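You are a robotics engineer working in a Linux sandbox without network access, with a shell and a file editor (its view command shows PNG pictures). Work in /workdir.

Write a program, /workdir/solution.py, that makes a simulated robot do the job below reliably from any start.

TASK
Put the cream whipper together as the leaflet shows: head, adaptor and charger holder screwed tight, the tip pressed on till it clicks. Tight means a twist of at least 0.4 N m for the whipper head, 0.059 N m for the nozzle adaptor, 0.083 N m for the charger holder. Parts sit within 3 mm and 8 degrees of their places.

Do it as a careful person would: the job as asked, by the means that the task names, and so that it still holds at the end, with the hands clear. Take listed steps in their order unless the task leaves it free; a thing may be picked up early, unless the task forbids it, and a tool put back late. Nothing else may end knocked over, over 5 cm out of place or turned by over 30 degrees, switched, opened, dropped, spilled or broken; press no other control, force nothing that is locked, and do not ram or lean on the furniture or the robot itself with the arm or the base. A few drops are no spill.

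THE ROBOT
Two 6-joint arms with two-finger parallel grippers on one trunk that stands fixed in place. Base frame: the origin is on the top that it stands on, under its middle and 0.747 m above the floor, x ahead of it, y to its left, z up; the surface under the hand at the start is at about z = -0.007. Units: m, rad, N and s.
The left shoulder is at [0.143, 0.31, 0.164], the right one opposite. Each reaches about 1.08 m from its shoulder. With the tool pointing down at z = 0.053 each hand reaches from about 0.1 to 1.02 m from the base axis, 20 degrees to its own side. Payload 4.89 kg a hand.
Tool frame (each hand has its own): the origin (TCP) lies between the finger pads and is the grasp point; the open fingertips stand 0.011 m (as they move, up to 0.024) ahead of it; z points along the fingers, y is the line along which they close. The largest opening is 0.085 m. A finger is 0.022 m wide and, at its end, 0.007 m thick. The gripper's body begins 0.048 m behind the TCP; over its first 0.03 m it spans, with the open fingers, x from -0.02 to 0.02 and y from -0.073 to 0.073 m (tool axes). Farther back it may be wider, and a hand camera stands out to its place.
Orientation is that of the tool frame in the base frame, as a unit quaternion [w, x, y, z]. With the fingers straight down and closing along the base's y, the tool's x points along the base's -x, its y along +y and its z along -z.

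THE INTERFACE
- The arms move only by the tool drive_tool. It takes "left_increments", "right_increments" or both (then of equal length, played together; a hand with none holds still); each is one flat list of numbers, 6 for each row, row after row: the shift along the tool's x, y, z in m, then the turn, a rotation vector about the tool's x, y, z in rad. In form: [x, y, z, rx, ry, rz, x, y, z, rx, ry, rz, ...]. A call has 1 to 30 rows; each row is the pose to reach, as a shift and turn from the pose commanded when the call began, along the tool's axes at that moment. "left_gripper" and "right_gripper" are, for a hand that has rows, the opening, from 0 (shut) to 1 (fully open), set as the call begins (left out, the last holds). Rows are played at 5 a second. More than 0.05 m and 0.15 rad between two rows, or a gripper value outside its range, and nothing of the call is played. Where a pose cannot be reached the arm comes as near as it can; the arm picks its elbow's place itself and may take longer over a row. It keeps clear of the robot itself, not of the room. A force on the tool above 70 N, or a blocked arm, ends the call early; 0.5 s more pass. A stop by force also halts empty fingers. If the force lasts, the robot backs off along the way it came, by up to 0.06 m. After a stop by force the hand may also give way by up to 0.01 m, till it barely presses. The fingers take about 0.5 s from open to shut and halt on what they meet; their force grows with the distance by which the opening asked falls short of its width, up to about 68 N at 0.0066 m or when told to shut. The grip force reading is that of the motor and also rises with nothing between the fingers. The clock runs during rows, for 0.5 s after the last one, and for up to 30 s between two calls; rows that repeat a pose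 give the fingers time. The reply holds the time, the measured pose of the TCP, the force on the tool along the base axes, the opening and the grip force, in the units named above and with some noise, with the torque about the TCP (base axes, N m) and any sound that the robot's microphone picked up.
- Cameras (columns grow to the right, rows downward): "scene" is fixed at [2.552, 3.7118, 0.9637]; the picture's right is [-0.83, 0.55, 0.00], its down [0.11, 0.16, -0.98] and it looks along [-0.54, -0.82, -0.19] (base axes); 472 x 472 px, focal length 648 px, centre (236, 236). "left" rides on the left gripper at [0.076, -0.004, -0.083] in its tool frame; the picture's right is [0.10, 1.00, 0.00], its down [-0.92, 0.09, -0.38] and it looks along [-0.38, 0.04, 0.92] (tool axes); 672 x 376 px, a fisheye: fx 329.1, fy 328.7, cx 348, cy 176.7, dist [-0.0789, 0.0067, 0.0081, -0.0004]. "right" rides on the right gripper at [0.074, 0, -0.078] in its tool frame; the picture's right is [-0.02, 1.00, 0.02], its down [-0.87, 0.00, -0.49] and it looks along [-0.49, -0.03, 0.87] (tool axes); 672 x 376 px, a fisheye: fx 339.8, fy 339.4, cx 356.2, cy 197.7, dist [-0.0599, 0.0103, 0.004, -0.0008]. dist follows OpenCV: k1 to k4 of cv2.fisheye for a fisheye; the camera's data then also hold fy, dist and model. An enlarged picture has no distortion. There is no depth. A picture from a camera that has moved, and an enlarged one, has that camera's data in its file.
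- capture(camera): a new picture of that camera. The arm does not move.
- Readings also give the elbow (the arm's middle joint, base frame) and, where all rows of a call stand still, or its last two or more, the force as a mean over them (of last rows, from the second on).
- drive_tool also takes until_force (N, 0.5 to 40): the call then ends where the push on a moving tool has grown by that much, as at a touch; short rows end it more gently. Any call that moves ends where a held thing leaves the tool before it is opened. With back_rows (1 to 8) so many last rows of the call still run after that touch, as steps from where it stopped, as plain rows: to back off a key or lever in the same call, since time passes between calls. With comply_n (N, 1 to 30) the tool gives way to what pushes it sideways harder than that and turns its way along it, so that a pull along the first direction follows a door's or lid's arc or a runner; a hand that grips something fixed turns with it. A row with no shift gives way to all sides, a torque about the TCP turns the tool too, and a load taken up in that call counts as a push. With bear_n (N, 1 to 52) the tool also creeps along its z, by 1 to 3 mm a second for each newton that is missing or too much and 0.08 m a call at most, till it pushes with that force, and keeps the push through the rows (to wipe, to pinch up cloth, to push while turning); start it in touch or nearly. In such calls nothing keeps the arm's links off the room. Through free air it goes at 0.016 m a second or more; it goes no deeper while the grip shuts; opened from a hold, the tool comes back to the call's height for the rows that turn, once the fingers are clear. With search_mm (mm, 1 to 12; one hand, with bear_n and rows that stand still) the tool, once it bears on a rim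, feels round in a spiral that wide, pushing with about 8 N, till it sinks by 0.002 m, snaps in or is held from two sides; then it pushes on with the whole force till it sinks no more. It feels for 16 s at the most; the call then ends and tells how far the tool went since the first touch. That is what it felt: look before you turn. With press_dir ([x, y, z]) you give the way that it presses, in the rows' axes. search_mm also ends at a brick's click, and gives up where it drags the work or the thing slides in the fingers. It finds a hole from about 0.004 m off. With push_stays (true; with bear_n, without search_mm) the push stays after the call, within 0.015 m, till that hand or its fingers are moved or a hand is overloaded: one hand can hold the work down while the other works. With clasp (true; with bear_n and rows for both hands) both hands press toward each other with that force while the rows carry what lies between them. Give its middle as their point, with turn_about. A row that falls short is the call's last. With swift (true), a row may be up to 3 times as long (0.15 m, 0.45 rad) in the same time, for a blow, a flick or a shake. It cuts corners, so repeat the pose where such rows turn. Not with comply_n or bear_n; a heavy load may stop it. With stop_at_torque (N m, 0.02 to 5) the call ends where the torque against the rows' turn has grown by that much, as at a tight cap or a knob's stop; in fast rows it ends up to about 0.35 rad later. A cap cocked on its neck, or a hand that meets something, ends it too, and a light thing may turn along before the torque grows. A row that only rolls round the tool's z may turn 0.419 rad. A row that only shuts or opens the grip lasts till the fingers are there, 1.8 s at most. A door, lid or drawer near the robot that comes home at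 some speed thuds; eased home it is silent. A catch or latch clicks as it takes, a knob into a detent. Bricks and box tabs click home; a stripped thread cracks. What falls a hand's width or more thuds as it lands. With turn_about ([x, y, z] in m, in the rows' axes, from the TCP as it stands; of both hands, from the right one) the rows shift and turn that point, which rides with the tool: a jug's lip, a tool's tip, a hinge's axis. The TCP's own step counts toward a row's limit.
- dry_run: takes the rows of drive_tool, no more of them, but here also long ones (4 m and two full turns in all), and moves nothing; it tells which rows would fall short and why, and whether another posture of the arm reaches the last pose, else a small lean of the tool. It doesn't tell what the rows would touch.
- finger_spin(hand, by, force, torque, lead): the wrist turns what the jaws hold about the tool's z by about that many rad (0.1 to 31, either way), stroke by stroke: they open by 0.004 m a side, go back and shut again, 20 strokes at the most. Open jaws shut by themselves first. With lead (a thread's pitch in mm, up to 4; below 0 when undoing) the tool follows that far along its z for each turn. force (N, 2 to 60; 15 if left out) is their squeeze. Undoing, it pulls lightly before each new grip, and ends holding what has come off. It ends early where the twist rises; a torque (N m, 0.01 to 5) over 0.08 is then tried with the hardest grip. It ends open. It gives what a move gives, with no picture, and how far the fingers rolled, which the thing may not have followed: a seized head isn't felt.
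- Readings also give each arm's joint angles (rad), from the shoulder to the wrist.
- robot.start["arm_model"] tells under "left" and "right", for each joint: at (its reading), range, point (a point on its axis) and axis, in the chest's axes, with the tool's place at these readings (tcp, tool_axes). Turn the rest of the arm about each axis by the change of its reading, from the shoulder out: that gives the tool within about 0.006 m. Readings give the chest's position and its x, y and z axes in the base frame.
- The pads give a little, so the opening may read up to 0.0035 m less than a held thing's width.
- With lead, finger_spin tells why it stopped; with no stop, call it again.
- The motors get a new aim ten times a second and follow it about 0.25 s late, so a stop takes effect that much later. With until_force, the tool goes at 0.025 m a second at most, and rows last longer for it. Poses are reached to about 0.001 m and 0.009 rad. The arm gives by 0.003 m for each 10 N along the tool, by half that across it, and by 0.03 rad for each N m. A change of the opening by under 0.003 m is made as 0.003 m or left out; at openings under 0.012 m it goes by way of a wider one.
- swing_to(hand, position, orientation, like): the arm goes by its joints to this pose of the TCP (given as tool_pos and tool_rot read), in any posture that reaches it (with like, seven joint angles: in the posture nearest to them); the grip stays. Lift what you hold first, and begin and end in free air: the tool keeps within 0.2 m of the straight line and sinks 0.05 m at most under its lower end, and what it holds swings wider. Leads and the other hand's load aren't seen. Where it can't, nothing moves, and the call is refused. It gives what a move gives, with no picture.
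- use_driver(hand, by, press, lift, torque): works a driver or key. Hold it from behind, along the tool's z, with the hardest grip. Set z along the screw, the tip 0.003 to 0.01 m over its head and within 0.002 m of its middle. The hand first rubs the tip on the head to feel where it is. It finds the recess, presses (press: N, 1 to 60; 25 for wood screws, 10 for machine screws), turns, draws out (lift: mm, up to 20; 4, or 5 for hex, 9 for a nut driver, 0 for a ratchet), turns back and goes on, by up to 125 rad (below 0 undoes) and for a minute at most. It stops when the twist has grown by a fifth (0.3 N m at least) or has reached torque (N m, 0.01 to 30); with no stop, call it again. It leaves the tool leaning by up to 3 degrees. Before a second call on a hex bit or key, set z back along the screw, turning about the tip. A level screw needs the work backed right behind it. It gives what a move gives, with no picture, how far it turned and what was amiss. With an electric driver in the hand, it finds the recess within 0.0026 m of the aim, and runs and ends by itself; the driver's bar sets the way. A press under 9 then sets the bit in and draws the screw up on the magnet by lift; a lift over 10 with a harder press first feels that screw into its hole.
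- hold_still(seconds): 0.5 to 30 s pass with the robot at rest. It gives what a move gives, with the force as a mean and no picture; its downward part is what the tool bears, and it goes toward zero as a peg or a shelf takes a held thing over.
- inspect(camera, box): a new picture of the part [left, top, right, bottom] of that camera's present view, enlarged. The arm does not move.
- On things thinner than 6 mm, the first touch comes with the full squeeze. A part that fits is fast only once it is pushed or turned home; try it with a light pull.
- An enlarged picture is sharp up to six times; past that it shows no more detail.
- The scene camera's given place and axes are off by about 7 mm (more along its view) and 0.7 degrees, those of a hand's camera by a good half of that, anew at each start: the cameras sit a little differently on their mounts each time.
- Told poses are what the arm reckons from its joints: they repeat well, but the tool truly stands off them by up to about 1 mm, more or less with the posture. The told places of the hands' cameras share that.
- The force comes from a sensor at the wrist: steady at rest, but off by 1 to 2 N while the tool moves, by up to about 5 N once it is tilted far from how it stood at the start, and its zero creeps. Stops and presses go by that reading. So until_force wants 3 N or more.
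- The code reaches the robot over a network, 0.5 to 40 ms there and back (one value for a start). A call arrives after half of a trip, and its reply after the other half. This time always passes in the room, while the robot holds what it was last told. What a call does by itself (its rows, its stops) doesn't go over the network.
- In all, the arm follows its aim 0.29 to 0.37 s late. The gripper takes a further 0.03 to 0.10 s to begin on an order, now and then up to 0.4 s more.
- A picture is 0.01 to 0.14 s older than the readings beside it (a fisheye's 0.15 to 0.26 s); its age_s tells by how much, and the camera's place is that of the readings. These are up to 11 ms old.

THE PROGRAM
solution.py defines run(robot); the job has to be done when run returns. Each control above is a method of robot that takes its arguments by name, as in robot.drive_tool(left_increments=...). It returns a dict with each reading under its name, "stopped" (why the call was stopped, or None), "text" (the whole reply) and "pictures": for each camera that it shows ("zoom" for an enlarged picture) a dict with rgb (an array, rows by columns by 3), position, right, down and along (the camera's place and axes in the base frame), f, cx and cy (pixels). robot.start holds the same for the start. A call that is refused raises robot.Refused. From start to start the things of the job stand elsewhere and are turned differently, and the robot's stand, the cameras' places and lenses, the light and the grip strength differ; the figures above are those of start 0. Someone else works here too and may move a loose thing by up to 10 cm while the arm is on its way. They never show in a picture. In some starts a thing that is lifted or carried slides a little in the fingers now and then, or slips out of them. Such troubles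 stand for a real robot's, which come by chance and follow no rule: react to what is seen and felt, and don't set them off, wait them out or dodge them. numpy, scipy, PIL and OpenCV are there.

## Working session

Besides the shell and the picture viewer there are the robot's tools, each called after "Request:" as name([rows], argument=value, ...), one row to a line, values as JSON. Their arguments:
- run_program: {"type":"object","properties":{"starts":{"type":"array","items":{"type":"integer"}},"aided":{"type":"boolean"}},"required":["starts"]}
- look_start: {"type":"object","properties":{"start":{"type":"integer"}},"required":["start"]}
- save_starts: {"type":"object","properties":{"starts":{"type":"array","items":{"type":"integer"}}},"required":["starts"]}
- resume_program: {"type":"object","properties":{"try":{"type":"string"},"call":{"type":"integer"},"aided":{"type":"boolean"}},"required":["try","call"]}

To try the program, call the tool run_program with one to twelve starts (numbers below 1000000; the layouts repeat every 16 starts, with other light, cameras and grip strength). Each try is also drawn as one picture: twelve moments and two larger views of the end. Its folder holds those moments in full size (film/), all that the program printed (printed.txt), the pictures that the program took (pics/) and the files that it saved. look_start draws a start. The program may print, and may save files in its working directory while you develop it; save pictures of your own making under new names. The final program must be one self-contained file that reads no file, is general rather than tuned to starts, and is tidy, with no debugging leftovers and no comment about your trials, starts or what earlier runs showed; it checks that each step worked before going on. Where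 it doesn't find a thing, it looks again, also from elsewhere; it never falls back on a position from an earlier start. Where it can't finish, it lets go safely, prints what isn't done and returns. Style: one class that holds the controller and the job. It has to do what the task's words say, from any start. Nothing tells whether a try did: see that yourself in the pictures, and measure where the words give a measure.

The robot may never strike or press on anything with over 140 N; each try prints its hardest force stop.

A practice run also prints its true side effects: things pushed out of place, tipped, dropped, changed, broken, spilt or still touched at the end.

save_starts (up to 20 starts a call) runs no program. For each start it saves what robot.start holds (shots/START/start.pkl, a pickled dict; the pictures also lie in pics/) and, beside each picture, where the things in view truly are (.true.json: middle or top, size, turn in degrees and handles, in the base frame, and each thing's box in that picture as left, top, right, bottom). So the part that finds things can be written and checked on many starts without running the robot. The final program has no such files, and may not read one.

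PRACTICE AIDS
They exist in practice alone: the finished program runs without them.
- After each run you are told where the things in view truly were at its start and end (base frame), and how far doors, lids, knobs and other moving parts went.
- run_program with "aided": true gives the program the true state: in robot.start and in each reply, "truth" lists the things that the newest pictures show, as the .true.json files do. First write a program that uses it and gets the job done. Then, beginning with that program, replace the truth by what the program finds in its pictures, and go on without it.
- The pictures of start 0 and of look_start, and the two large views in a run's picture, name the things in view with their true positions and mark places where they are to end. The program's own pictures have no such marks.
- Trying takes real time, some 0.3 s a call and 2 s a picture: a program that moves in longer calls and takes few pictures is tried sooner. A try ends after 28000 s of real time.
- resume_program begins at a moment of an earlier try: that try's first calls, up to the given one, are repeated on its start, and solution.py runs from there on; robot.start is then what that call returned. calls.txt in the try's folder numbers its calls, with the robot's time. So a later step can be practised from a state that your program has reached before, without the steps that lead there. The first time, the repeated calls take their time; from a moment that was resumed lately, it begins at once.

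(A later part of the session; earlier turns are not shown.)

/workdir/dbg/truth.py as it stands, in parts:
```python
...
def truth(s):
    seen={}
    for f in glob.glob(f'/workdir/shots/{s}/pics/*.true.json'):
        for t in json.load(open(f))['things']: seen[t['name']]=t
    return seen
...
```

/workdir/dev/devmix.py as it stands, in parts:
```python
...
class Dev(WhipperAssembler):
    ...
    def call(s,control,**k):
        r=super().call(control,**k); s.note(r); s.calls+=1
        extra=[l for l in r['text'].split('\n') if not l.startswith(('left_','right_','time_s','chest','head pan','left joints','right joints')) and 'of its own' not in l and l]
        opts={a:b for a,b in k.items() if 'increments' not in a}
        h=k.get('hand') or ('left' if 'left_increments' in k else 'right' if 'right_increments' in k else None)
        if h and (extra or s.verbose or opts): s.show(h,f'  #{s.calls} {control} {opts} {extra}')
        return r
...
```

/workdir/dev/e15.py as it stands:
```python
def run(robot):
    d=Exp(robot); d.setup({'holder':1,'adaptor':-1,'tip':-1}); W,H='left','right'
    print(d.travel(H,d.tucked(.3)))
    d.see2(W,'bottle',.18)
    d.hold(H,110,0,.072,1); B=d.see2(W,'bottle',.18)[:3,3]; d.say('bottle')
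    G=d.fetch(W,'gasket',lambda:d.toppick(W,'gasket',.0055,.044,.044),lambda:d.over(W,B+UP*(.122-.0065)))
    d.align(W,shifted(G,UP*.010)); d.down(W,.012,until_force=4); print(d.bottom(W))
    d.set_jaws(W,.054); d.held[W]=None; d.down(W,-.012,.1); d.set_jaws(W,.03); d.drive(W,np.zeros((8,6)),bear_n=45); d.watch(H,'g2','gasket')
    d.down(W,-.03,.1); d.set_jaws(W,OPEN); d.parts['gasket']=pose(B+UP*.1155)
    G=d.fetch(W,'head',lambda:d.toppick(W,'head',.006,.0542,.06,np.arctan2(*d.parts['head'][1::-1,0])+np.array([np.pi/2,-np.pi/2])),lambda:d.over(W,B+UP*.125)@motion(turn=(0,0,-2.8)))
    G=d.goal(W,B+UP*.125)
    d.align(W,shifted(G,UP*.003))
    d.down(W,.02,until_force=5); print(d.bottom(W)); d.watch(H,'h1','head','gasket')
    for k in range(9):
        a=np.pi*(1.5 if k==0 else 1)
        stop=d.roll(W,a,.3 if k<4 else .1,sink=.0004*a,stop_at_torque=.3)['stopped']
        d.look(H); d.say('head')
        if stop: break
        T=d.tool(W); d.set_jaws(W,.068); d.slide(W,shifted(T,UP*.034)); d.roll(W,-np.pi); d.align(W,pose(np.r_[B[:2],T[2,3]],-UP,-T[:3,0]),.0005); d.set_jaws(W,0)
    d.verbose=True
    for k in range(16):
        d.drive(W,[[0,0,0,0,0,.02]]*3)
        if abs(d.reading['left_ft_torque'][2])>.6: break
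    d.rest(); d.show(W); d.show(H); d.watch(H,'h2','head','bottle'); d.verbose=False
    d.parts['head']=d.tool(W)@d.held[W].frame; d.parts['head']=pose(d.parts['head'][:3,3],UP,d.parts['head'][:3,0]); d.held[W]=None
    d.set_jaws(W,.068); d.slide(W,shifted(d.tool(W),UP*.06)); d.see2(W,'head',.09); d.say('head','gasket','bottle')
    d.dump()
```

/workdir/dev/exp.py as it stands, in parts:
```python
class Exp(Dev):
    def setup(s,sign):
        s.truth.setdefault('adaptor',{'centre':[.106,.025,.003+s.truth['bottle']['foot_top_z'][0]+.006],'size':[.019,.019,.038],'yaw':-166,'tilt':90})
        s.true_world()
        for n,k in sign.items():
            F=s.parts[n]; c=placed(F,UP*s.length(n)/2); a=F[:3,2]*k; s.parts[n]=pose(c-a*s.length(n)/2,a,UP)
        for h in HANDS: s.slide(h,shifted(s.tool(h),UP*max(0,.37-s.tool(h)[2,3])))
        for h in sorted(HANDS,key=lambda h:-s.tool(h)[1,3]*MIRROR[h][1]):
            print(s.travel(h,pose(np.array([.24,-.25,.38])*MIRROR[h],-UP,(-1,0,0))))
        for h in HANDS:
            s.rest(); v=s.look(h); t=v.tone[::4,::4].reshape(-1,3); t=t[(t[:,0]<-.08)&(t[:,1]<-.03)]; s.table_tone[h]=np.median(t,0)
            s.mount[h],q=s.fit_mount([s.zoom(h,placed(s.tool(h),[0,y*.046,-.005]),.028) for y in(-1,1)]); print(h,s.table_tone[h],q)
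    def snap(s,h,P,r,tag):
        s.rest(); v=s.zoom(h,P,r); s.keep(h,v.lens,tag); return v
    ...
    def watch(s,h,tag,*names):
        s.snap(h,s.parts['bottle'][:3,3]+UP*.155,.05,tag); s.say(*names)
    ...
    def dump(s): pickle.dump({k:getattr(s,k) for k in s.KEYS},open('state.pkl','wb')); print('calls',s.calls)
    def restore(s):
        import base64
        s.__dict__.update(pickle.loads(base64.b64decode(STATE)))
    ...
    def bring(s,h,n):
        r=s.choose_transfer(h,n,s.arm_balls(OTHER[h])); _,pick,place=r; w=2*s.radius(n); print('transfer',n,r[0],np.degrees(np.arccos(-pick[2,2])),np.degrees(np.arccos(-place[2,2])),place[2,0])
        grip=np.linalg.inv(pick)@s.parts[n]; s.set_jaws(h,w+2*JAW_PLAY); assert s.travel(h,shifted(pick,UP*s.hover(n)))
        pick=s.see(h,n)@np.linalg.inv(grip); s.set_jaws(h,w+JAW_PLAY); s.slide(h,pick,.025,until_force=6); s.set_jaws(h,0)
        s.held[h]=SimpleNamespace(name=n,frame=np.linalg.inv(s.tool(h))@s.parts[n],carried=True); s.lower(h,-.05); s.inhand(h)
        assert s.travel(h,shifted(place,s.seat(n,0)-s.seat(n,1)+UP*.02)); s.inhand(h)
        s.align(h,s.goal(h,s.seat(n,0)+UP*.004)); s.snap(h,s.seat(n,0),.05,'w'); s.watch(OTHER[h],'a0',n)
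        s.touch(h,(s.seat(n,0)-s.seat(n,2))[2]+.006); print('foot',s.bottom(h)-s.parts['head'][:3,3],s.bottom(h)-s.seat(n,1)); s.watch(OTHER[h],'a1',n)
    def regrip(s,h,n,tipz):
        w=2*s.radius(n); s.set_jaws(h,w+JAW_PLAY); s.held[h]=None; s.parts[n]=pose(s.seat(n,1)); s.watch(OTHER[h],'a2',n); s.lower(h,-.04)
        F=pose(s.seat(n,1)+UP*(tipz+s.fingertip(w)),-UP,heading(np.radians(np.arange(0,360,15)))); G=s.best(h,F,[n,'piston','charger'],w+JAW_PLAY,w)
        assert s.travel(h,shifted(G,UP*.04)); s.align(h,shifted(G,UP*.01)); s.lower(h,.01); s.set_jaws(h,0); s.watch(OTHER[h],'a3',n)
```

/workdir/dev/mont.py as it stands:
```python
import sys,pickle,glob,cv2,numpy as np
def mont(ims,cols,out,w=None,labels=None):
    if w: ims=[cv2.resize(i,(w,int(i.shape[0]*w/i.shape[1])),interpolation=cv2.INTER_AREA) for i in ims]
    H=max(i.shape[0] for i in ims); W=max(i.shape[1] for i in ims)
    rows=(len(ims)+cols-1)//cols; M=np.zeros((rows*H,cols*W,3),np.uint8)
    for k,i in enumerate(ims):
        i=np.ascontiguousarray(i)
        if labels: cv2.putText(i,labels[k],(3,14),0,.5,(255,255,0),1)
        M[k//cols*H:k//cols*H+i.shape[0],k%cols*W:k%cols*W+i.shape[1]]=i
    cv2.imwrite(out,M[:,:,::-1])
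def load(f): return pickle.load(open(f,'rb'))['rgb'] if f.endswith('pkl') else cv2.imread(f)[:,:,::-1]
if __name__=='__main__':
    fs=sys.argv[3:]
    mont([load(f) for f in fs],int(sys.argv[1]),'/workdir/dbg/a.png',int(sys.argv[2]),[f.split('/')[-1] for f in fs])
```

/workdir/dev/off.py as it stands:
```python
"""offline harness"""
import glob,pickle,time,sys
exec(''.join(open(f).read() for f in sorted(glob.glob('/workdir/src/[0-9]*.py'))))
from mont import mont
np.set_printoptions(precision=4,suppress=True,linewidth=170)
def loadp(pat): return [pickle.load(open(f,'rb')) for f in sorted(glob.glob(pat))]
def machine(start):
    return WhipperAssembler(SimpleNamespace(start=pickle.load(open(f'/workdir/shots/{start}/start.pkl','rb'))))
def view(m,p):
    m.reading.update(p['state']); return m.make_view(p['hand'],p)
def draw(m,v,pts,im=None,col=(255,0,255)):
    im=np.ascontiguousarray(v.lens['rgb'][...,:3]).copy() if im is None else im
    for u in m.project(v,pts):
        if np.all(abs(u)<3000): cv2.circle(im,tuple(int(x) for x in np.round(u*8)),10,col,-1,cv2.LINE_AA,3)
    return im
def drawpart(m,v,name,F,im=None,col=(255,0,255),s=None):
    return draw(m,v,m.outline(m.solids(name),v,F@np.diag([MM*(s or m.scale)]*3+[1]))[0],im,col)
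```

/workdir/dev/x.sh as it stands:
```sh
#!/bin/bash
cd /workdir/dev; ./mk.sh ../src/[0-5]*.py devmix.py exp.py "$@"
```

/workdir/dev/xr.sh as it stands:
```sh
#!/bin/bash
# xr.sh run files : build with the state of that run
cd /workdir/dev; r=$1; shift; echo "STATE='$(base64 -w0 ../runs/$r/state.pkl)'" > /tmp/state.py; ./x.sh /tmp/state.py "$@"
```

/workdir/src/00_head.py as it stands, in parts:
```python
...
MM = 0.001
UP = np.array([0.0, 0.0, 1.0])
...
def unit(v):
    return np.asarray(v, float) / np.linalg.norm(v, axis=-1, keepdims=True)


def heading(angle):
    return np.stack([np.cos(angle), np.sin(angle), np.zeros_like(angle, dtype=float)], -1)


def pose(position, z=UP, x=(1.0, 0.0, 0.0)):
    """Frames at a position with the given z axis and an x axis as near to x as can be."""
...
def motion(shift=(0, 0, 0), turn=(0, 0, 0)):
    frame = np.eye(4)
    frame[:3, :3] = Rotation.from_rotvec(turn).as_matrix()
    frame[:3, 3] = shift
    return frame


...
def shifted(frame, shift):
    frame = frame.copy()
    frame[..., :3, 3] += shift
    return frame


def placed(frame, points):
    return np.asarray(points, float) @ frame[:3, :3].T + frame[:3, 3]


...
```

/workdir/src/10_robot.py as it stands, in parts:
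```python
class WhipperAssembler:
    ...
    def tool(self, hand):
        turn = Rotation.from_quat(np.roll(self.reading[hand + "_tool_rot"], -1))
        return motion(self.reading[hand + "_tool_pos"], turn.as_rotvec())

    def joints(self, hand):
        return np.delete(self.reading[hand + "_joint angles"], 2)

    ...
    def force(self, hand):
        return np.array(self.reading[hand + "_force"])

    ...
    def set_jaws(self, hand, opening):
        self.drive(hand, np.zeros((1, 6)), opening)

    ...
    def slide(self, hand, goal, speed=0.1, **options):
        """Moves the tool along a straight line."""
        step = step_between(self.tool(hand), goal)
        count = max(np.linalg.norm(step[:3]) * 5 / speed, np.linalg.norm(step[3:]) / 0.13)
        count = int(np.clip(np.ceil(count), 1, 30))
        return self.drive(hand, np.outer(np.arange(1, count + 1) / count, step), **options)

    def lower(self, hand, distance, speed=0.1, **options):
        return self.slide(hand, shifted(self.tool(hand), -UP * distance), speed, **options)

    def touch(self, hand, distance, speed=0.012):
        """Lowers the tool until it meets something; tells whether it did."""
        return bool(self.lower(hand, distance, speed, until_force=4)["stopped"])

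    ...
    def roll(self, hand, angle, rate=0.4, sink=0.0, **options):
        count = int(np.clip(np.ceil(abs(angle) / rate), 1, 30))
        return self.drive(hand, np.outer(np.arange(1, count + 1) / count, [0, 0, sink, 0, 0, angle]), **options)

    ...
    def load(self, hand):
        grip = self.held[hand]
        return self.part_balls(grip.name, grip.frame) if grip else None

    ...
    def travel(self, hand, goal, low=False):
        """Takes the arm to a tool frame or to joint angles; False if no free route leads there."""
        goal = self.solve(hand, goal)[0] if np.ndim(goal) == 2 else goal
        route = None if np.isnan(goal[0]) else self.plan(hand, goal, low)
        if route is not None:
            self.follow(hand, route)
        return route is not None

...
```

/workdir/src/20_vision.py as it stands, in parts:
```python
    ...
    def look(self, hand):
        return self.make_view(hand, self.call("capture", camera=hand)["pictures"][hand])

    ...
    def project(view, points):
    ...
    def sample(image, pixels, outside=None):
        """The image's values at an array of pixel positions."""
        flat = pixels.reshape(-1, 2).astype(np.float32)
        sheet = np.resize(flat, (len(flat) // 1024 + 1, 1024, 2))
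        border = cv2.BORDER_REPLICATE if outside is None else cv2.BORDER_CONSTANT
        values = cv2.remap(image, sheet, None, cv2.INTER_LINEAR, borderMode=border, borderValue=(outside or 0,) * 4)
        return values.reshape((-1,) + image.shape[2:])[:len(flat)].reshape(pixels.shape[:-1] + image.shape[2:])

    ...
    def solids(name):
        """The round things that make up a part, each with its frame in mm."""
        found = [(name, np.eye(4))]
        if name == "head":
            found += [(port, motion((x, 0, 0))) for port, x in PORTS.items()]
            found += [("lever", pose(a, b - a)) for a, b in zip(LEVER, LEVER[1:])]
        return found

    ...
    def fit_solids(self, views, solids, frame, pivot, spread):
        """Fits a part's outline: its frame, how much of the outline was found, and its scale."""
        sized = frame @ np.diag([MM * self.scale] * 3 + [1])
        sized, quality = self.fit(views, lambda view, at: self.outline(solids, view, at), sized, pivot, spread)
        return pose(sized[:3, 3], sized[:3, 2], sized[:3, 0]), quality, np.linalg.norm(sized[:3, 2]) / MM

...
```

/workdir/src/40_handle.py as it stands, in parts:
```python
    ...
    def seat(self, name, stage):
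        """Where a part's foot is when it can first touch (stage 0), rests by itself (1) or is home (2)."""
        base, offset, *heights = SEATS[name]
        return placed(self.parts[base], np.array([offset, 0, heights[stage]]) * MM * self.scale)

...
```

```bash
cd /workdir; ls runs; ls runs/00[1-5]*/ | grep -i -E "leaf|:" | head -20; ls dbg
```

```text
002_start2
004_start1
005_start0
005_start1
006_start0
006_start10
006_start11
006_start12
006_start13
006_start14
006_start2
006_start3
006_start5
006_start6
007_start2
008_start2
009_start2
010_start2
011_start2
012_start2
013_start2
014_start2
015_start2
016_start2
017_start2
018_start1
018_start15
018_start17
018_start18
018_start2
018_start20
018_start31
018_start4
019_start18
020_start18
021_start18
022_start18
023_start18
024_start18
025_start18
026_start18
027_start18
028_start18
029_start18
030_start18
runs/002_start2/:
leaf0.png
leaf1.png
leaf2.png
leaf3.png
leaf4.png
leaf5.png
leaf6.png
runs/004_start1/:
runs/005_start0/:
runs/005_start1/:
a.png
b.png
starts0.png
starts1.png
starts2.png
starts3.png
truth.py
```

```bash
cd /workdir; python3 dev/mont.py 3 480 runs/002_start2/leaf[0-5].png
```

```text
(no output)
```

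View /workdir/dbg/a.png

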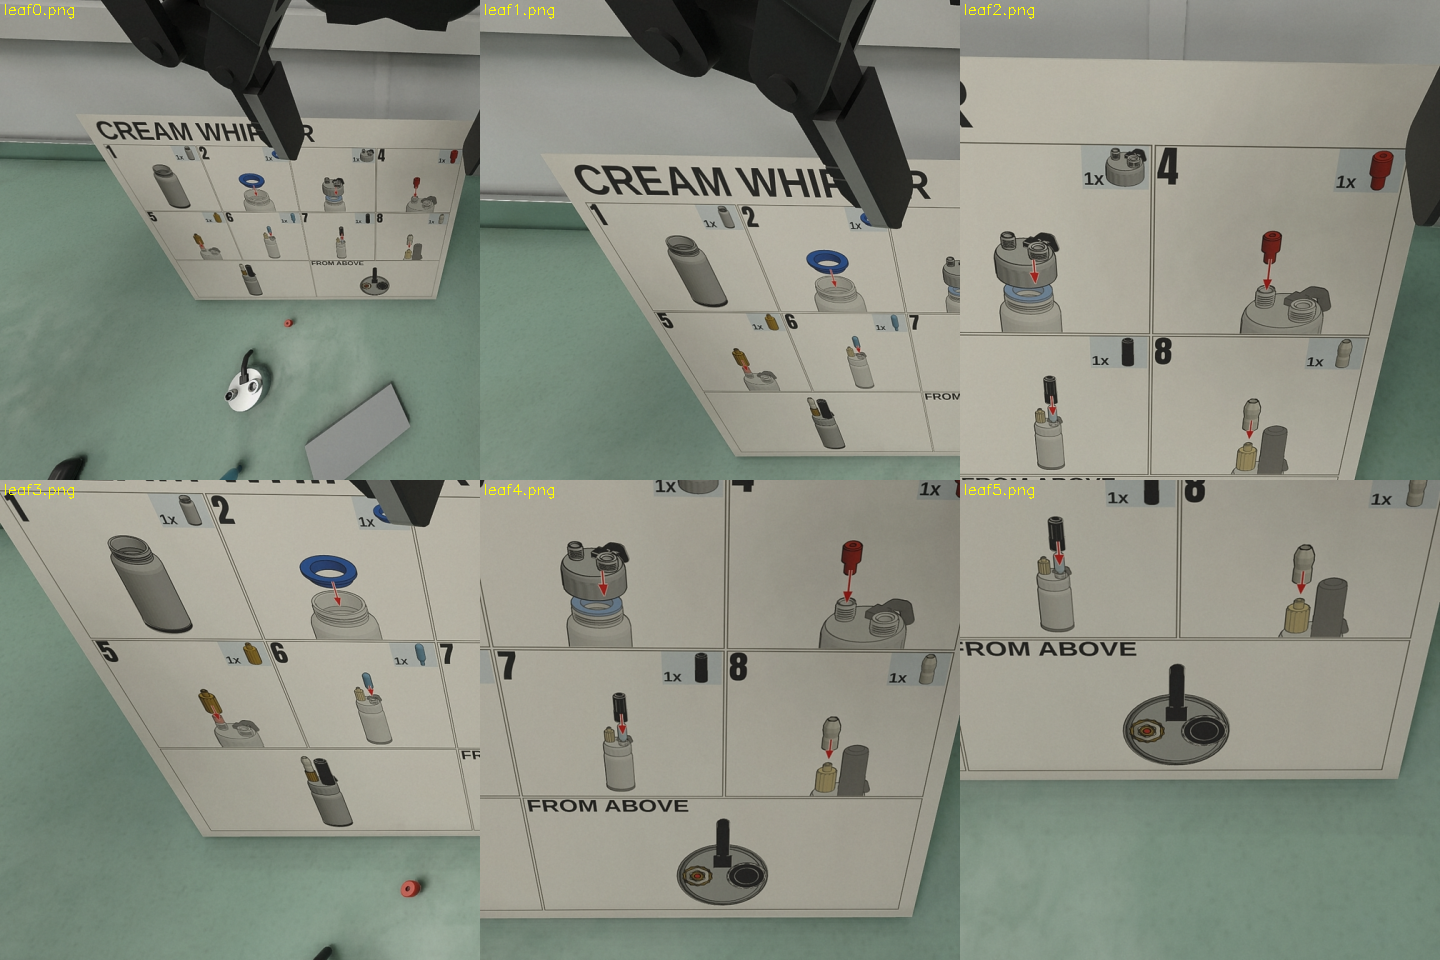

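```bash
cd /workdir/dev; cat > e19.py <<'E'
def run(robot):
    d=Exp(robot); d.restore(); W,H='left','right'
    t=d.truth['leaflet']; F=pose(t['centre'],UP,heading(np.radians(t['yaw']))); w,dd,h=t['size']
    for k,(u,v,r) in enumerate([(-.24,-.34,.06),(.36,-.05,.06),(.12,-.05,.06),(-.36,-.05,.06),(.12,.22,.06)]):
        P=placed(F,(u*w,v*dd,v*h))
        for back in (.1,.13,.16):
            if d.travel(W,pose(P-F[:3,1]*back+UP*.08,unit(-UP+.3*F[:3,1]),-F[:3,1])): break
        d.snap(W,P,r,'leaf')
E
./xr.sh 029_start18 e19.py
```

```text
(no output)
```

Request:
resume_program(try="runs/029_start18", call=336, aided=true)

```text
start 18: the program ran to its end; ended at 546 s after 18 calls; force stops 0; side effects: whipper bottle is still touched; picture: runs/031_start18/film.png
truly, at the start (base frame, m): whipper bottle middle [0.174, -0.05, 0.055], turned 169.0 degrees; head gasket middle [0.218, 0.086, -0.001], turned 171.0 degrees; valve piston middle [0.472, 0.073, 0.005], turned -18.0 degrees; gas charger middle [0.291, 0.095, 0.024], turned -32.0 degrees; whipper head middle [0.392, 0.113, 0.014], turned -67.0 degrees; charger holder middle [0.251, 0.317, 0.006], turned 2.0 degrees; piping tip middle [0.243, -0.054, 0.002], turned 50.0 degrees; leaflet middle [0.616, 0.045, 0.135], turned -85.0 degrees; grey drying board middle [0.341, -0.067, 0.001], turned -56.0 degrees
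truly, at the end (base frame, m): whipper bottle middle [0.174, -0.051, 0.055], turned 167.0 degrees; whipper head middle [0.185, -0.054, 0.124], turned -105.0 degrees; nozzle adaptor middle [0.178, -0.035, 0.149], turned -33.0 degrees; charger holder middle [0.169, -0.065, 0.172], turned 165.0 degrees; piping tip middle [0.243, -0.054, 0.002], turned 50.0 degrees; grey drying board middle [0.341, -0.067, 0.001], turned -56.0 degrees; leaflet middle [0.616, 0.045, 0.135], turned -85.0 degrees
```

```bash
cd /workdir/dev; cat > t7.py <<'E'
exec(open('off.py').read())
m=machine(18); st=pickle.load(open('../runs/029_start18/state.pkl','rb')); m.mount=st['mount']
t=st['truth']['leaflet']; F=pose(t['centre'],UP,heading(np.radians(t['yaw']))); w,dd,h=t['size']; ims=[]
up=unit(F[:3,1]*(dd-.003)+UP*h)
for p,(u,v) in zip(loadp('../runs/031_start18/p*.pkl'),[(-.24,-.34),(.36,-.05)]):
    V=view(m,p); P=placed(F,(u*w,v*dd,v*h)); g=np.linspace(-.045,.045,720)
    X=P+g[None,:,None]*F[:3,0]-g[:,None,None]*up
    ims.append(m.sample(np.ascontiguousarray(p['rgb'][...,:3]),m.project(V,X)))
pickle.dump(ims,open('/tmp/leaf.pkl','wb')); mont(ims,2,'/workdir/dbg/a.png')
E
python3 t7.py
```

```text
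(no output)
```

View /workdir/dbg/a.png

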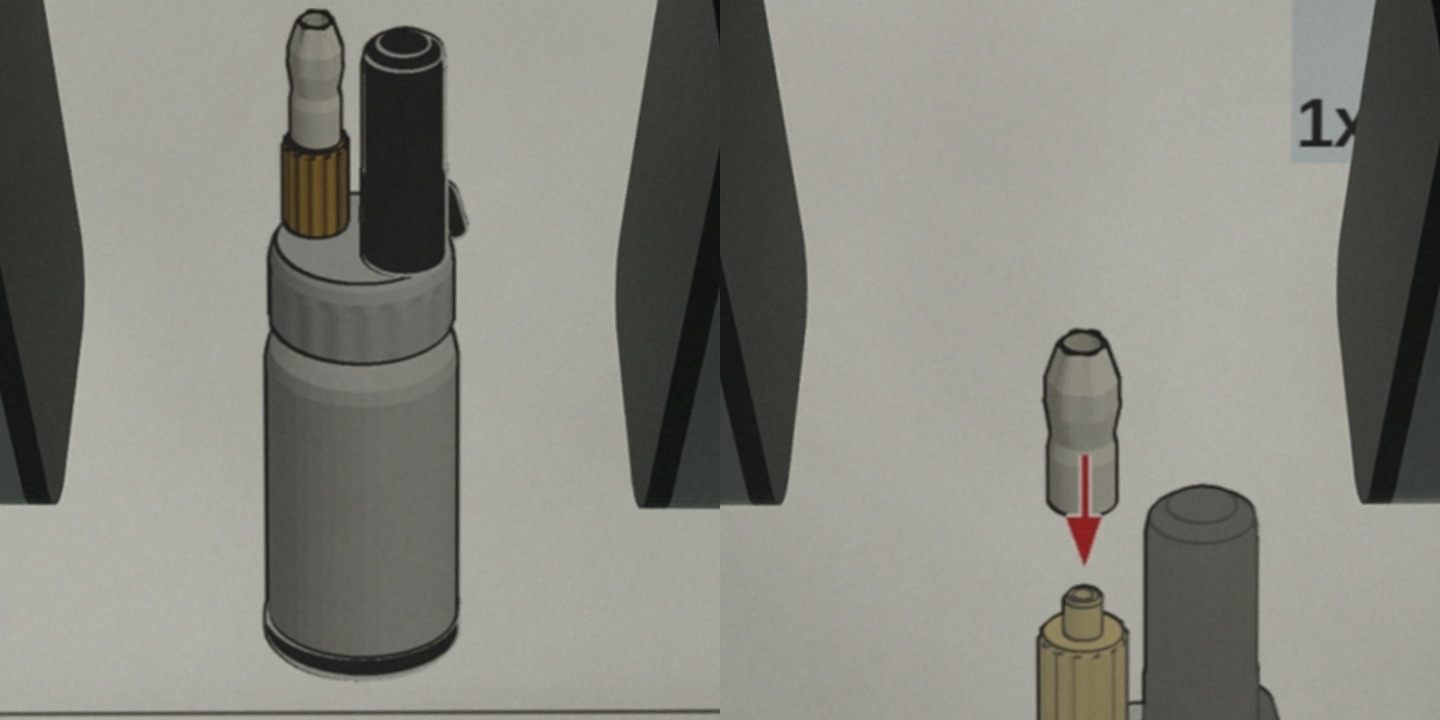

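```bash
cd /workdir
cd dev; cat > e19.py <<'E'
def run(robot):
    d=Exp(robot); d.restore(); W,H='left','right'
    F=d.parts['head']; P=placed(F,(.006,.006,.031))
    d.snap(H,P,.014,'h')
    for a in (60,90,120,0,270):
        w=F[:3,:3]@heading(np.radians(a))
        for t in (.7,.5,.3,0):
            z=-UP*np.cos(t)-w*np.sin(t)
            if d.travel(W,pose(P+w*.04+UP*.075,z,w)): break
        d.snap(W,P,.018,'w%d'%a)
E
./xr.sh 029_start18 e19.py
```

```text
(no output)
```

Request:
resume_program(try="runs/029_start18", call=336, aided=true)

```text
start 18: the program crashed; ended at 533 s after 8 calls; force stops 0; side effects: whipper bottle is still touched; picture: runs/032_start18/film.png
truly, at the start (base frame, m): whipper bottle middle [0.174, -0.05, 0.055], turned 169.0 degrees; head gasket middle [0.218, 0.086, -0.001], turned 171.0 degrees; valve piston middle [0.472, 0.073, 0.005], turned -18.0 degrees; gas charger middle [0.291, 0.095, 0.024], turned -32.0 degrees; whipper head middle [0.392, 0.113, 0.014], turned -67.0 degrees; charger holder middle [0.251, 0.317, 0.006], turned 2.0 degrees; piping tip middle [0.243, -0.054, 0.002], turned 50.0 degrees; leaflet middle [0.616, 0.045, 0.135], turned -85.0 degrees; grey drying board middle [0.341, -0.067, 0.001], turned -56.0 degrees
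truly, at the end (base frame, m): whipper bottle middle [0.174, -0.05, 0.055], turned 167.0 degrees; whipper head middle [0.185, -0.054, 0.124], turned -105.0 degrees; nozzle adaptor middle [0.178, -0.035, 0.149], turned -33.0 degrees; charger holder middle [0.169, -0.065, 0.172], turned 165.0 degrees; piping tip middle [0.243, -0.054, 0.002], turned 50.0 degrees; grey drying board middle [0.341, -0.067, 0.001], turned -56.0 degrees; leaflet middle [0.616, 0.045, 0.135], turned -85.0 degrees
  #8 drive_tool {} ['left hand out of reach, approached as far as the arm can: row 1 (row 1: the arm would meet the other arm; short by 0.005 m and 0.0 rad)'] L [0.206, -0.0864, 0.2448] F [0.9, -0.4, -1.0] M [0.12, 0.1, -0.01] w 0.0371 0.0 q6 -2.971
Traceback (most recent call last):
  File "solution.py", line 1015, in run
    if d.travel(W,pose(P+w*.04+UP*.075,z,w)): break
       ~~~~~~~~^^^^^^^^^^^^^^^^^^^^^^^^^^^^^
  File "solution.py", line 459, in travel
    self.follow(hand, route)
    ~~~~~~~~~~~^^^^^^^^^^^^^
  File "solution.py", line 229, in follow
    raise RuntimeError(f"the {hand} arm did not get through")
RuntimeError: the left arm did not get through
```

```bash
cd /workdir; python3 dev/mont.py 3 450 runs/032_start18/p*.pkl
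```

```text
(no output)
```

View /workdir/dbg/a.png

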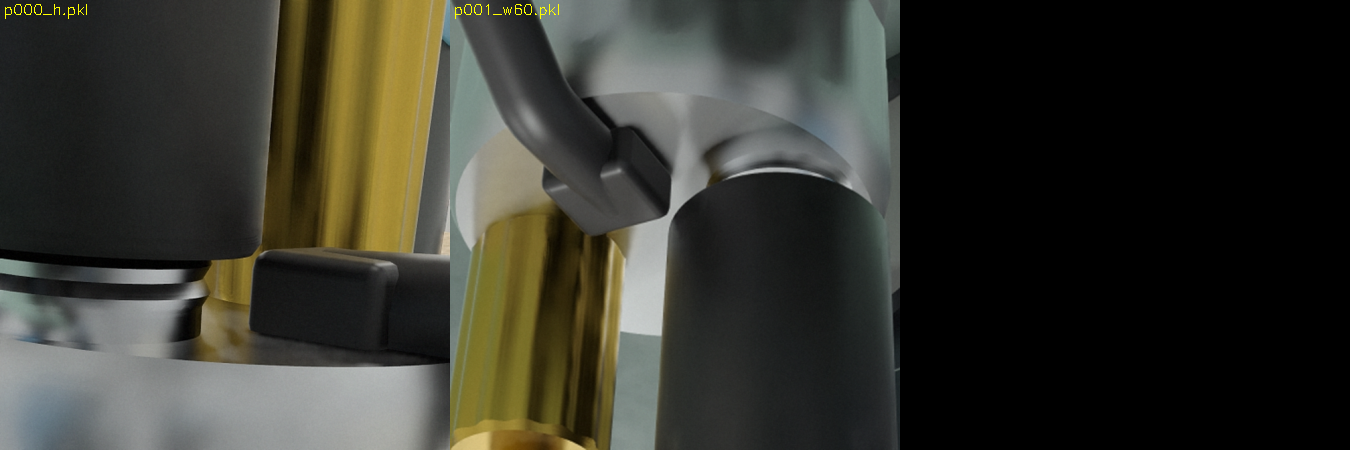

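```bash
cd /workdir
cd dev; cat > e20.py <<'E'
def run(robot):
    d=Exp(robot); d.restore(); W,H='left','right'
    d.lower(W,-.04); d.parts['adaptor']=pose(d.seat('adaptor',2)); d.parts['head']=d.parts['head']@motion(turn=(0,0,-.05))
    d.bring(W,'holder'); d.regrip(W,'holder',.044)
    for k in range(3):
        r=d.call('finger_spin',hand=W,by=15,force=15,torque=.16,lead=2.); d.watch(H,'s','holder','head')
        if 'stopped' in r['text']: break
E
./xr.sh 025_start18 e20.py
```

```text
(no output)
```

Request:
resume_program(try="runs/025_start18", call=265, aided=true)

```text
start 18: the program ran to its end; ended at 489 s after 39 calls; force stops 0; side effects: whipper bottle is still touched; picture: runs/033_start18/film.png
truly, at the start (base frame, m): whipper bottle middle [0.174, -0.05, 0.055], turned 169.0 degrees; head gasket middle [0.218, 0.086, -0.001], turned 171.0 degrees; valve piston middle [0.472, 0.073, 0.005], turned -18.0 degrees; gas charger middle [0.291, 0.095, 0.024], turned -32.0 degrees; whipper head middle [0.392, 0.113, 0.014], turned -67.0 degrees; charger holder middle [0.251, 0.317, 0.006], turned 2.0 degrees; piping tip middle [0.243, -0.054, 0.002], turned 50.0 degrees; leaflet middle [0.616, 0.045, 0.135], turned -85.0 degrees; grey drying board middle [0.341, -0.067, 0.001], turned -56.0 degrees
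truly, at the end (base frame, m): whipper bottle middle [0.174, -0.05, 0.055], turned 167.0 degrees; gas charger middle [0.291, 0.095, 0.024], turned -32.0 degrees; whipper head middle [0.185, -0.053, 0.124], turned -105.0 degrees; nozzle adaptor middle [0.178, -0.035, 0.149], turned -33.0 degrees; charger holder middle [0.17, -0.065, 0.172], turned 165.0 degrees; piping tip middle [0.243, -0.054, 0.002], turned 50.0 degrees; grey drying board middle [0.341, -0.067, 0.001], turned -56.0 degrees; leaflet middle [0.616, 0.045, 0.135], turned -85.0 degrees
transfer holder 2.523720050617676 30.000000000000004 59.99999999999999 -0.8660254037844386
  #4 drive_tool {'left_gripper': 0.5729411764705882} [] L [0.1779, -0.0341, 0.2155] F [0.8, 0.2, -0.4] M [-0.02, 0.13, 0.01] w 0.0486 0.0 q6 -0.67
see holder q 0.33 [214.7366 315.9203   6.    ] [-0.2853  0.1766  0.    ]
  #9 drive_tool {'left_gripper': 0.4317647058823529} [] L [0.2761, 0.3179, 0.0724] F [1.0, -0.3, 0.3] M [0.03, 0.11, -0.04] w 0.0367 0.1 q6 -0.063
  #10 drive_tool {'until_force': 6} [] L [0.2765, 0.318, 0.0218] F [1.1, 0.0, 0.0] M [0.0, 0.15, -0.02] w 0.0367 0.1 q6 -0.063
  #11 drive_tool {'left_gripper': 0.0} [] L [0.2765, 0.318, 0.0218] F [1.3, -0.1, -0.1] M [0.0, 0.16, -0.02] w 0.0248 56.5 q6 -0.058
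held holder q 0.44 [ 0.5089 -0.0403  0.6724 -0.1334  0.855   0.    ]
held holder q 0.30 [-0.4106 -0.4404 -1.0837  0.356  -0.0451  0.    ]
align 0 [ 0.164  -0.0224  0.0622]
   TRUE holder [0.169, -0.064, 0.231] yaw 118.0 tilt 1 [0.195, 0.267]
  #24 drive_tool {'until_force': 4} ["stopped in row 26 (left hand): the force on the tool changed by as much as was asked; the commanded pose now lies on the row's line, as far along as the tool got"] L [0.1616, -0.0509, 0.1995] F [0.0, 0.3, 1.4] M [0.04, 0.33, 0.07] w 0.0248 56.8 q6 0.021
foot [-0.0035 -0.0144  0.0331] [ 0.0004  0.0001 -0.0019]
   TRUE holder [0.169, -0.064, 0.173] yaw 118.0 tilt 0 [0.138, 0.209]
  #27 drive_tool {'left_gripper': 0.4317647058823529} [] L [0.1615, -0.0509, 0.1994] F [-0.2, 0.5, 0.6] M [0.02, 0.28, 0.06] w 0.0364 0.1 q6 0.021
   TRUE holder [0.17, -0.065, 0.173] yaw 118.0 tilt 0 [0.138, 0.209]
clear 0.011971769973461707
align 0 [-0.0303 -0.2716 -0.7993]
  #34 drive_tool {'left_gripper': 0.0} [] L [0.1697, -0.0648, 0.2089] F [0.8, -0.1, 0.7] M [-0.03, 0.12, 0.02] w 0.0248 56.9 q6 0.028
   TRUE holder [0.17, -0.065, 0.173] yaw 118.0 tilt 0 [0.138, 0.209]
  #37 finger_spin {'hand': 'left', 'by': 15, 'force': 15, 'torque': 0.16, 'lead': 2.0} ['fingers rolled: 4.939', 'strokes: 4', 'stopped: the twist at the wrist rose to the torque asked for'] L [0.1696, -0.0652, 0.2067] F [0.7, 0.2, 0.1] M [0.0, 0.11, 0.02] w 0.0371 0.1 q6 -1.482
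   TRUE holder [0.17, -0.065, 0.172] yaw 165.0 tilt 0 [0.136, 0.207]
   TRUE head [0.185, -0.053, 0.124] yaw -105.0 tilt 0 [0.104, 0.144]
```

```bash
cd /workdir/dev; cat > e19.py <<'E'
def run(robot):
    d=Exp(robot); d.restore(); W,H='left','right'; d.show=lambda *a:None
    def rep(tag):
        m=d.reading['left_ft_torque']; f=d.force(W); d.look(H); t=d.truth['holder']
        print(tag,'%.0f'%np.degrees(d.joints(W)[5]),d.tool(W)[:3,3],f,m,t['centre'],t['yaw'],t['tilt'],t['foot_top_z'],d.truth['head']['yaw'])
    T=d.tool(W); d.roll(W,-3.5); d.set_jaws(W,0); d.roll(W,-.5,.2); rep('back')
    d.roll(W,1.,.1,bear_n=35,stop_at_torque=.2); rep('C')
    d.set_jaws(W,.035); d.set_jaws(W,0); d.roll(W,-.8,.2); rep('back')
    away=d.parts['head'][:3,:3]@unit([10,-8,0]); d.slide(W,shifted(d.tool(W),away*.003)); rep('side')
    d.roll(W,1.6,.1,.0005,stop_at_torque=.2); rep('B')
    d.slide(W,shifted(d.tool(W),-away*.003)); rep('centre')
    r=d.call('finger_spin',hand=W,by=-12,force=15,lead=-2.); print(r['text'].split('\n')[-3:]); rep('undone')
    d.set_jaws(W,0); d.lower(W,-.012,.02,until_force=8); rep('lifted'); d.roll(W,d.joints(W)[5]-1.); d.touch(W,.02,.005); rep('down')
    r=d.call('finger_spin',hand=W,by=25,force=15,lead=2.,torque=.12); print(r['text'].split('\n')[-3:]); rep('A')
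E
./xr.sh 029_start18 e19.py
```

```text
(no output)
```

Request:
resume_program(try="runs/029_start18", call=335, aided=true)

```text
start 18: the program ran to its end; ended at 605 s after 28 calls; force stops 0; side effects: whipper bottle is still touched; picture: runs/034_start18/film.png
truly, at the start (base frame, m): whipper bottle middle [0.174, -0.05, 0.055], turned 169.0 degrees; head gasket middle [0.218, 0.086, -0.001], turned 171.0 degrees; valve piston middle [0.472, 0.073, 0.005], turned -18.0 degrees; gas charger middle [0.291, 0.095, 0.024], turned -32.0 degrees; whipper head middle [0.392, 0.113, 0.014], turned -67.0 degrees; charger holder middle [0.251, 0.317, 0.006], turned 2.0 degrees; piping tip middle [0.243, -0.054, 0.002], turned 50.0 degrees; leaflet middle [0.616, 0.045, 0.135], turned -85.0 degrees; grey drying board middle [0.341, -0.067, 0.001], turned -56.0 degrees
truly, at the end (base frame, m): whipper bottle middle [0.174, -0.052, 0.055], turned 166.0 degrees; whipper head middle [0.185, -0.055, 0.124], turned -107.0 degrees; nozzle adaptor middle [0.178, -0.036, 0.149], turned -35.0 degrees; charger holder middle [0.169, -0.066, 0.172], turned 132.0 degrees; piping tip middle [0.243, -0.054, 0.002], turned 50.0 degrees; grey drying board middle [0.341, -0.067, 0.001], turned -56.0 degrees; leaflet middle [0.616, 0.045, 0.135], turned -85.0 degrees
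back 144 [ 0.169  -0.0652  0.2072] [0.4 0.2 0.7] [0.02, 0.13, 0.0] [0.169, -0.065, 0.172] -167.0 0 [0.136, 0.208] -105.0
C 117 [ 0.1695 -0.0662  0.2048] [0.3 0.6 1.9] [0.01, 0.14, 0.03] [0.17, -0.066, 0.172] 164.0 0 [0.136, 0.207] -105.0
back 163 [ 0.1699 -0.0663  0.2051] [0.7 0.2 0.5] [0.02, 0.13, 0.01] [0.17, -0.065, 0.172] -150.0 0 [0.136, 0.208] -105.0
side 163 [ 0.1684 -0.0679  0.2054] [ 4.   2.7 -0.1] [0.22, -0.06, 0.03] [0.169, -0.067, 0.172] -150.0 1 [0.136, 0.208] -105.0
B 114 [ 0.1684 -0.0669  0.2049] [0.2 1.  1.3] [0.08, 0.21, 0.04] [0.169, -0.066, 0.172] 161.0 0 [0.136, 0.208] -107.0
centre 114 [ 0.17   -0.0658  0.2049] [-2.4 -3.1 -0.3] [-0.08, 0.27, 0.05] [0.17, -0.065, 0.172] 161.0 0 [0.136, 0.207] -107.0
['fingers rolled: -6.981', 'strokes: 3', 'stopped: it has come off its thread and is still held']
undone 154 [ 0.169  -0.0659  0.212 ] [ 0.3 -0.2 -0.8] [0.06, 0.09, 0.0] [0.169, -0.066, 0.179] -160.0 0 [0.143, 0.215] -107.0
lifted 154 [ 0.1689 -0.0658  0.2234] [ 0.6 -0.1 -0.9] [0.03, 0.1, 0.01] [0.169, -0.066, 0.191] -160.0 0 [0.155, 0.227] -107.0
down 58 [ 0.1691 -0.0659  0.2064] [-0.1 -0.4 -1.3] [-0.02, -0.03, 0.01] [0.169, -0.066, 0.173] 104.0 0 [0.138, 0.209] -107.0
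['fingers rolled: 5.672', 'strokes: 4', 'stopped: the twist at the wrist rose to the torque asked for']
A -34 [ 0.1694 -0.0656  0.2046] [ 0.4 -0.4  0.1] [0.07, 0.08, 0.02] [0.169, -0.066, 0.172] 132.0 0 [0.136, 0.208] -107.0
```

```bash
cd /workdir/dev; cat > t7.py <<'E'
exec(open('off.py').read())
m=machine(18); st=pickle.load(open('../runs/020_start18/state.pkl','rb')); m.mount=st['mount']; m.table_tone=st['table_tone']
ims=[]
for p in loadp('../runs/020_start18/p01[34]*.pkl'):
    V=view(m,p); F=st['parts']['head']; F,q,_=m.fit_solids([V],m.solids('head'),F,F,[1*MM,1*MM,0,0,0,.03,0]); g=np.linspace(-.03,.03,720)
    X=placed(F,np.stack([*np.meshgrid(g,-g),np.full((720,720),.0315)],-1))
    im=m.sample(np.ascontiguousarray(p['rgb'][...,:3]),m.project(V,X)); im=(255*(im/255.)**.6).astype(np.uint8)
    for x,r in((15.05,12.35),(-16.05,9.5)): cv2.circle(im,(int(360+x*12),360),int(r*12),(255,0,0),1)
    ims.append(im)
mont(ims,2,'/workdir/dbg/a.png')
E
python3 t7.py
```

```text
(no output)
```

View /workdir/dbg/a.png

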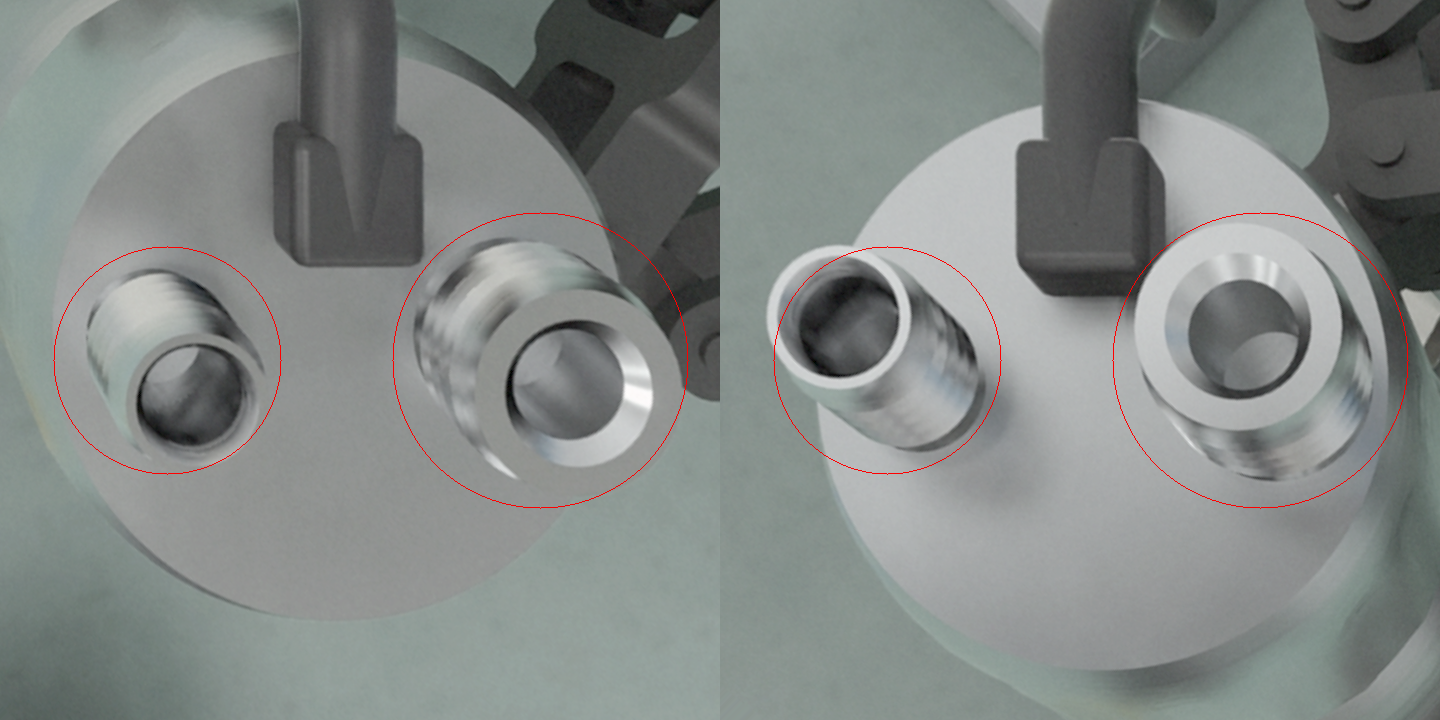

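```bash
cd /workdir/dev; cat > e19.py <<'E'
def run(robot):
    d=Exp(robot); d.restore(); W,H='left','right'; d.show=lambda *a:None
    P=placed(d.parts['head'],(.012,.003,.033))
    def rep(tag):
        m=d.reading['left_ft_torque']; f=d.force(W); d.snap(H,P,.018,tag); t=d.truth['holder']
        print(tag,'%.0f'%np.degrees(d.joints(W)[5]),d.tool(W)[:3,3],f,m[2],t['centre'][:2],t['yaw'],t['tilt'],t['foot_top_z'],d.truth['head']['yaw'])
    def spin(**k): r=d.call('finger_spin',hand=W,force=15,**k); print(r['fingers rolled'],r['text'].split('\n')[-1][:30],end=' ')
    def off(): spin(by=-25,lead=-2.); d.set_jaws(W,0); d.lower(W,-.006,.02,until_force=8); d.roll(W,d.joints(W)[5]-1.)
    away=d.parts['head'][:3,:3]@unit([10,-8,0])
    rep('start'); off(); d.lower(W,.008); d.slide(W,shifted(d.tool(W),away*.0015)); rep('off'); d.touch(W,.01,.005); rep('down'); spin(by=25,lead=2.,torque=.12); rep('A')
    d.slide(W,shifted(d.tool(W),-away*.0015))
    off(); d.lower(W,-.005); d.set_jaws(W,.036); rep('drop'); d.lower(W,.017); spin(by=25,lead=2.,torque=.12); rep('B')
    d.roll(W,d.joints(W)[5]-2.8); d.set_jaws(W,0)
    for k in range(4): d.roll(W,.6,.1,.0002); rep('C')
E
./xr.sh 029_start18 e19.py
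```

```text
(no output)
```

Request:
resume_program(try="runs/029_start18", call=335, aided=true)

```text
start 18: the program ran to its end; ended at 666 s after 45 calls; force stops 0; side effects: whipper bottle is still touched; whipper holder is still touched; picture: runs/035_start18/film.png
truly, at the start (base frame, m): whipper bottle middle [0.174, -0.05, 0.055], turned 169.0 degrees; head gasket middle [0.218, 0.086, -0.001], turned 171.0 degrees; valve piston middle [0.472, 0.073, 0.005], turned -18.0 degrees; gas charger middle [0.291, 0.095, 0.024], turned -32.0 degrees; whipper head middle [0.392, 0.113, 0.014], turned -67.0 degrees; charger holder middle [0.251, 0.317, 0.006], turned 2.0 degrees; piping tip middle [0.243, -0.054, 0.002], turned 50.0 degrees; leaflet middle [0.616, 0.045, 0.135], turned -85.0 degrees; grey drying board middle [0.341, -0.067, 0.001], turned -56.0 degrees
truly, at the end (base frame, m): whipper bottle middle [0.176, -0.054, 0.055], turned 154.0 degrees; whipper head middle [0.185, -0.06, 0.124], turned -121.0 degrees; nozzle adaptor middle [0.183, -0.04, 0.15], turned -49.0 degrees; charger holder middle [0.167, -0.066, 0.172], turned 84.0 degrees; piping tip middle [0.243, -0.054, 0.002], turned 50.0 degrees; grey drying board middle [0.341, -0.067, 0.001], turned -56.0 degrees; leaflet middle [0.616, 0.045, 0.135], turned -85.0 degrees
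start -85 [ 0.169  -0.0649  0.2072] [ 0.8 -0.1 -0.2] 0.02 [0.169, -0.065] 165.0 0 [0.136, 0.208] -105.0
-7.33 stopped: it has come off its t off 58 [ 0.1686 -0.0663  0.2131] [0.8 0.9 0.9] 0.02 [0.169, -0.066] 127.0 1 [0.141, 0.213] -105.0
down 57 [ 0.169  -0.0659  0.2101] [ 1.1  0.5 -0.2] 0.01 [0.169, -0.066] 128.0 0 [0.138, 0.209] -105.0
5.428 stopped: the twist at the wris A -35 [ 0.1688 -0.0656  0.2079] [ 0.4 -0.2  0. ] 0.02 [0.169, -0.066] 163.0 0 [0.136, 0.208] -106.0
-6.475 stopped: it has come off its t drop 58 [ 0.1685 -0.065   0.2261] [ 0.   0.3 -0.5] -0.01 [0.169, -0.065] 72.0 0 [0.138, 0.209] -106.0
5.445 stopped: the twist at the wris B -39 [ 0.169  -0.0657  0.207 ] [ 0.4 -0.1  0.2] 0.02 [0.169, -0.066] 99.0 0 [0.136, 0.207] -110.0
C 127 [ 0.1687 -0.0656  0.2068] [-2.2 -0.8  0.3] 0.58 [0.168, -0.067] 83.0 0 [0.136, 0.208] -120.0
C 92 [ 0.1697 -0.0654  0.2068] [ 0.3 -0.3  0.3] 0.58 [0.167, -0.067] 81.0 0 [0.136, 0.208] -121.0
C 58 [ 0.1695 -0.0664  0.2067] [ 0.3 -1.1  0.4] 0.55 [0.167, -0.066] 82.0 1 [0.136, 0.208] -121.0
C 23 [ 0.1685 -0.0668  0.2066] [-0.8 -3.   0.4] 0.38 [0.167, -0.066] 84.0 1 [0.136, 0.208] -121.0
```

```bash
cd /workdir; python3 dev/mont.py 5 280 runs/035_start18/p*.pkl
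```

```text
(no output)
```

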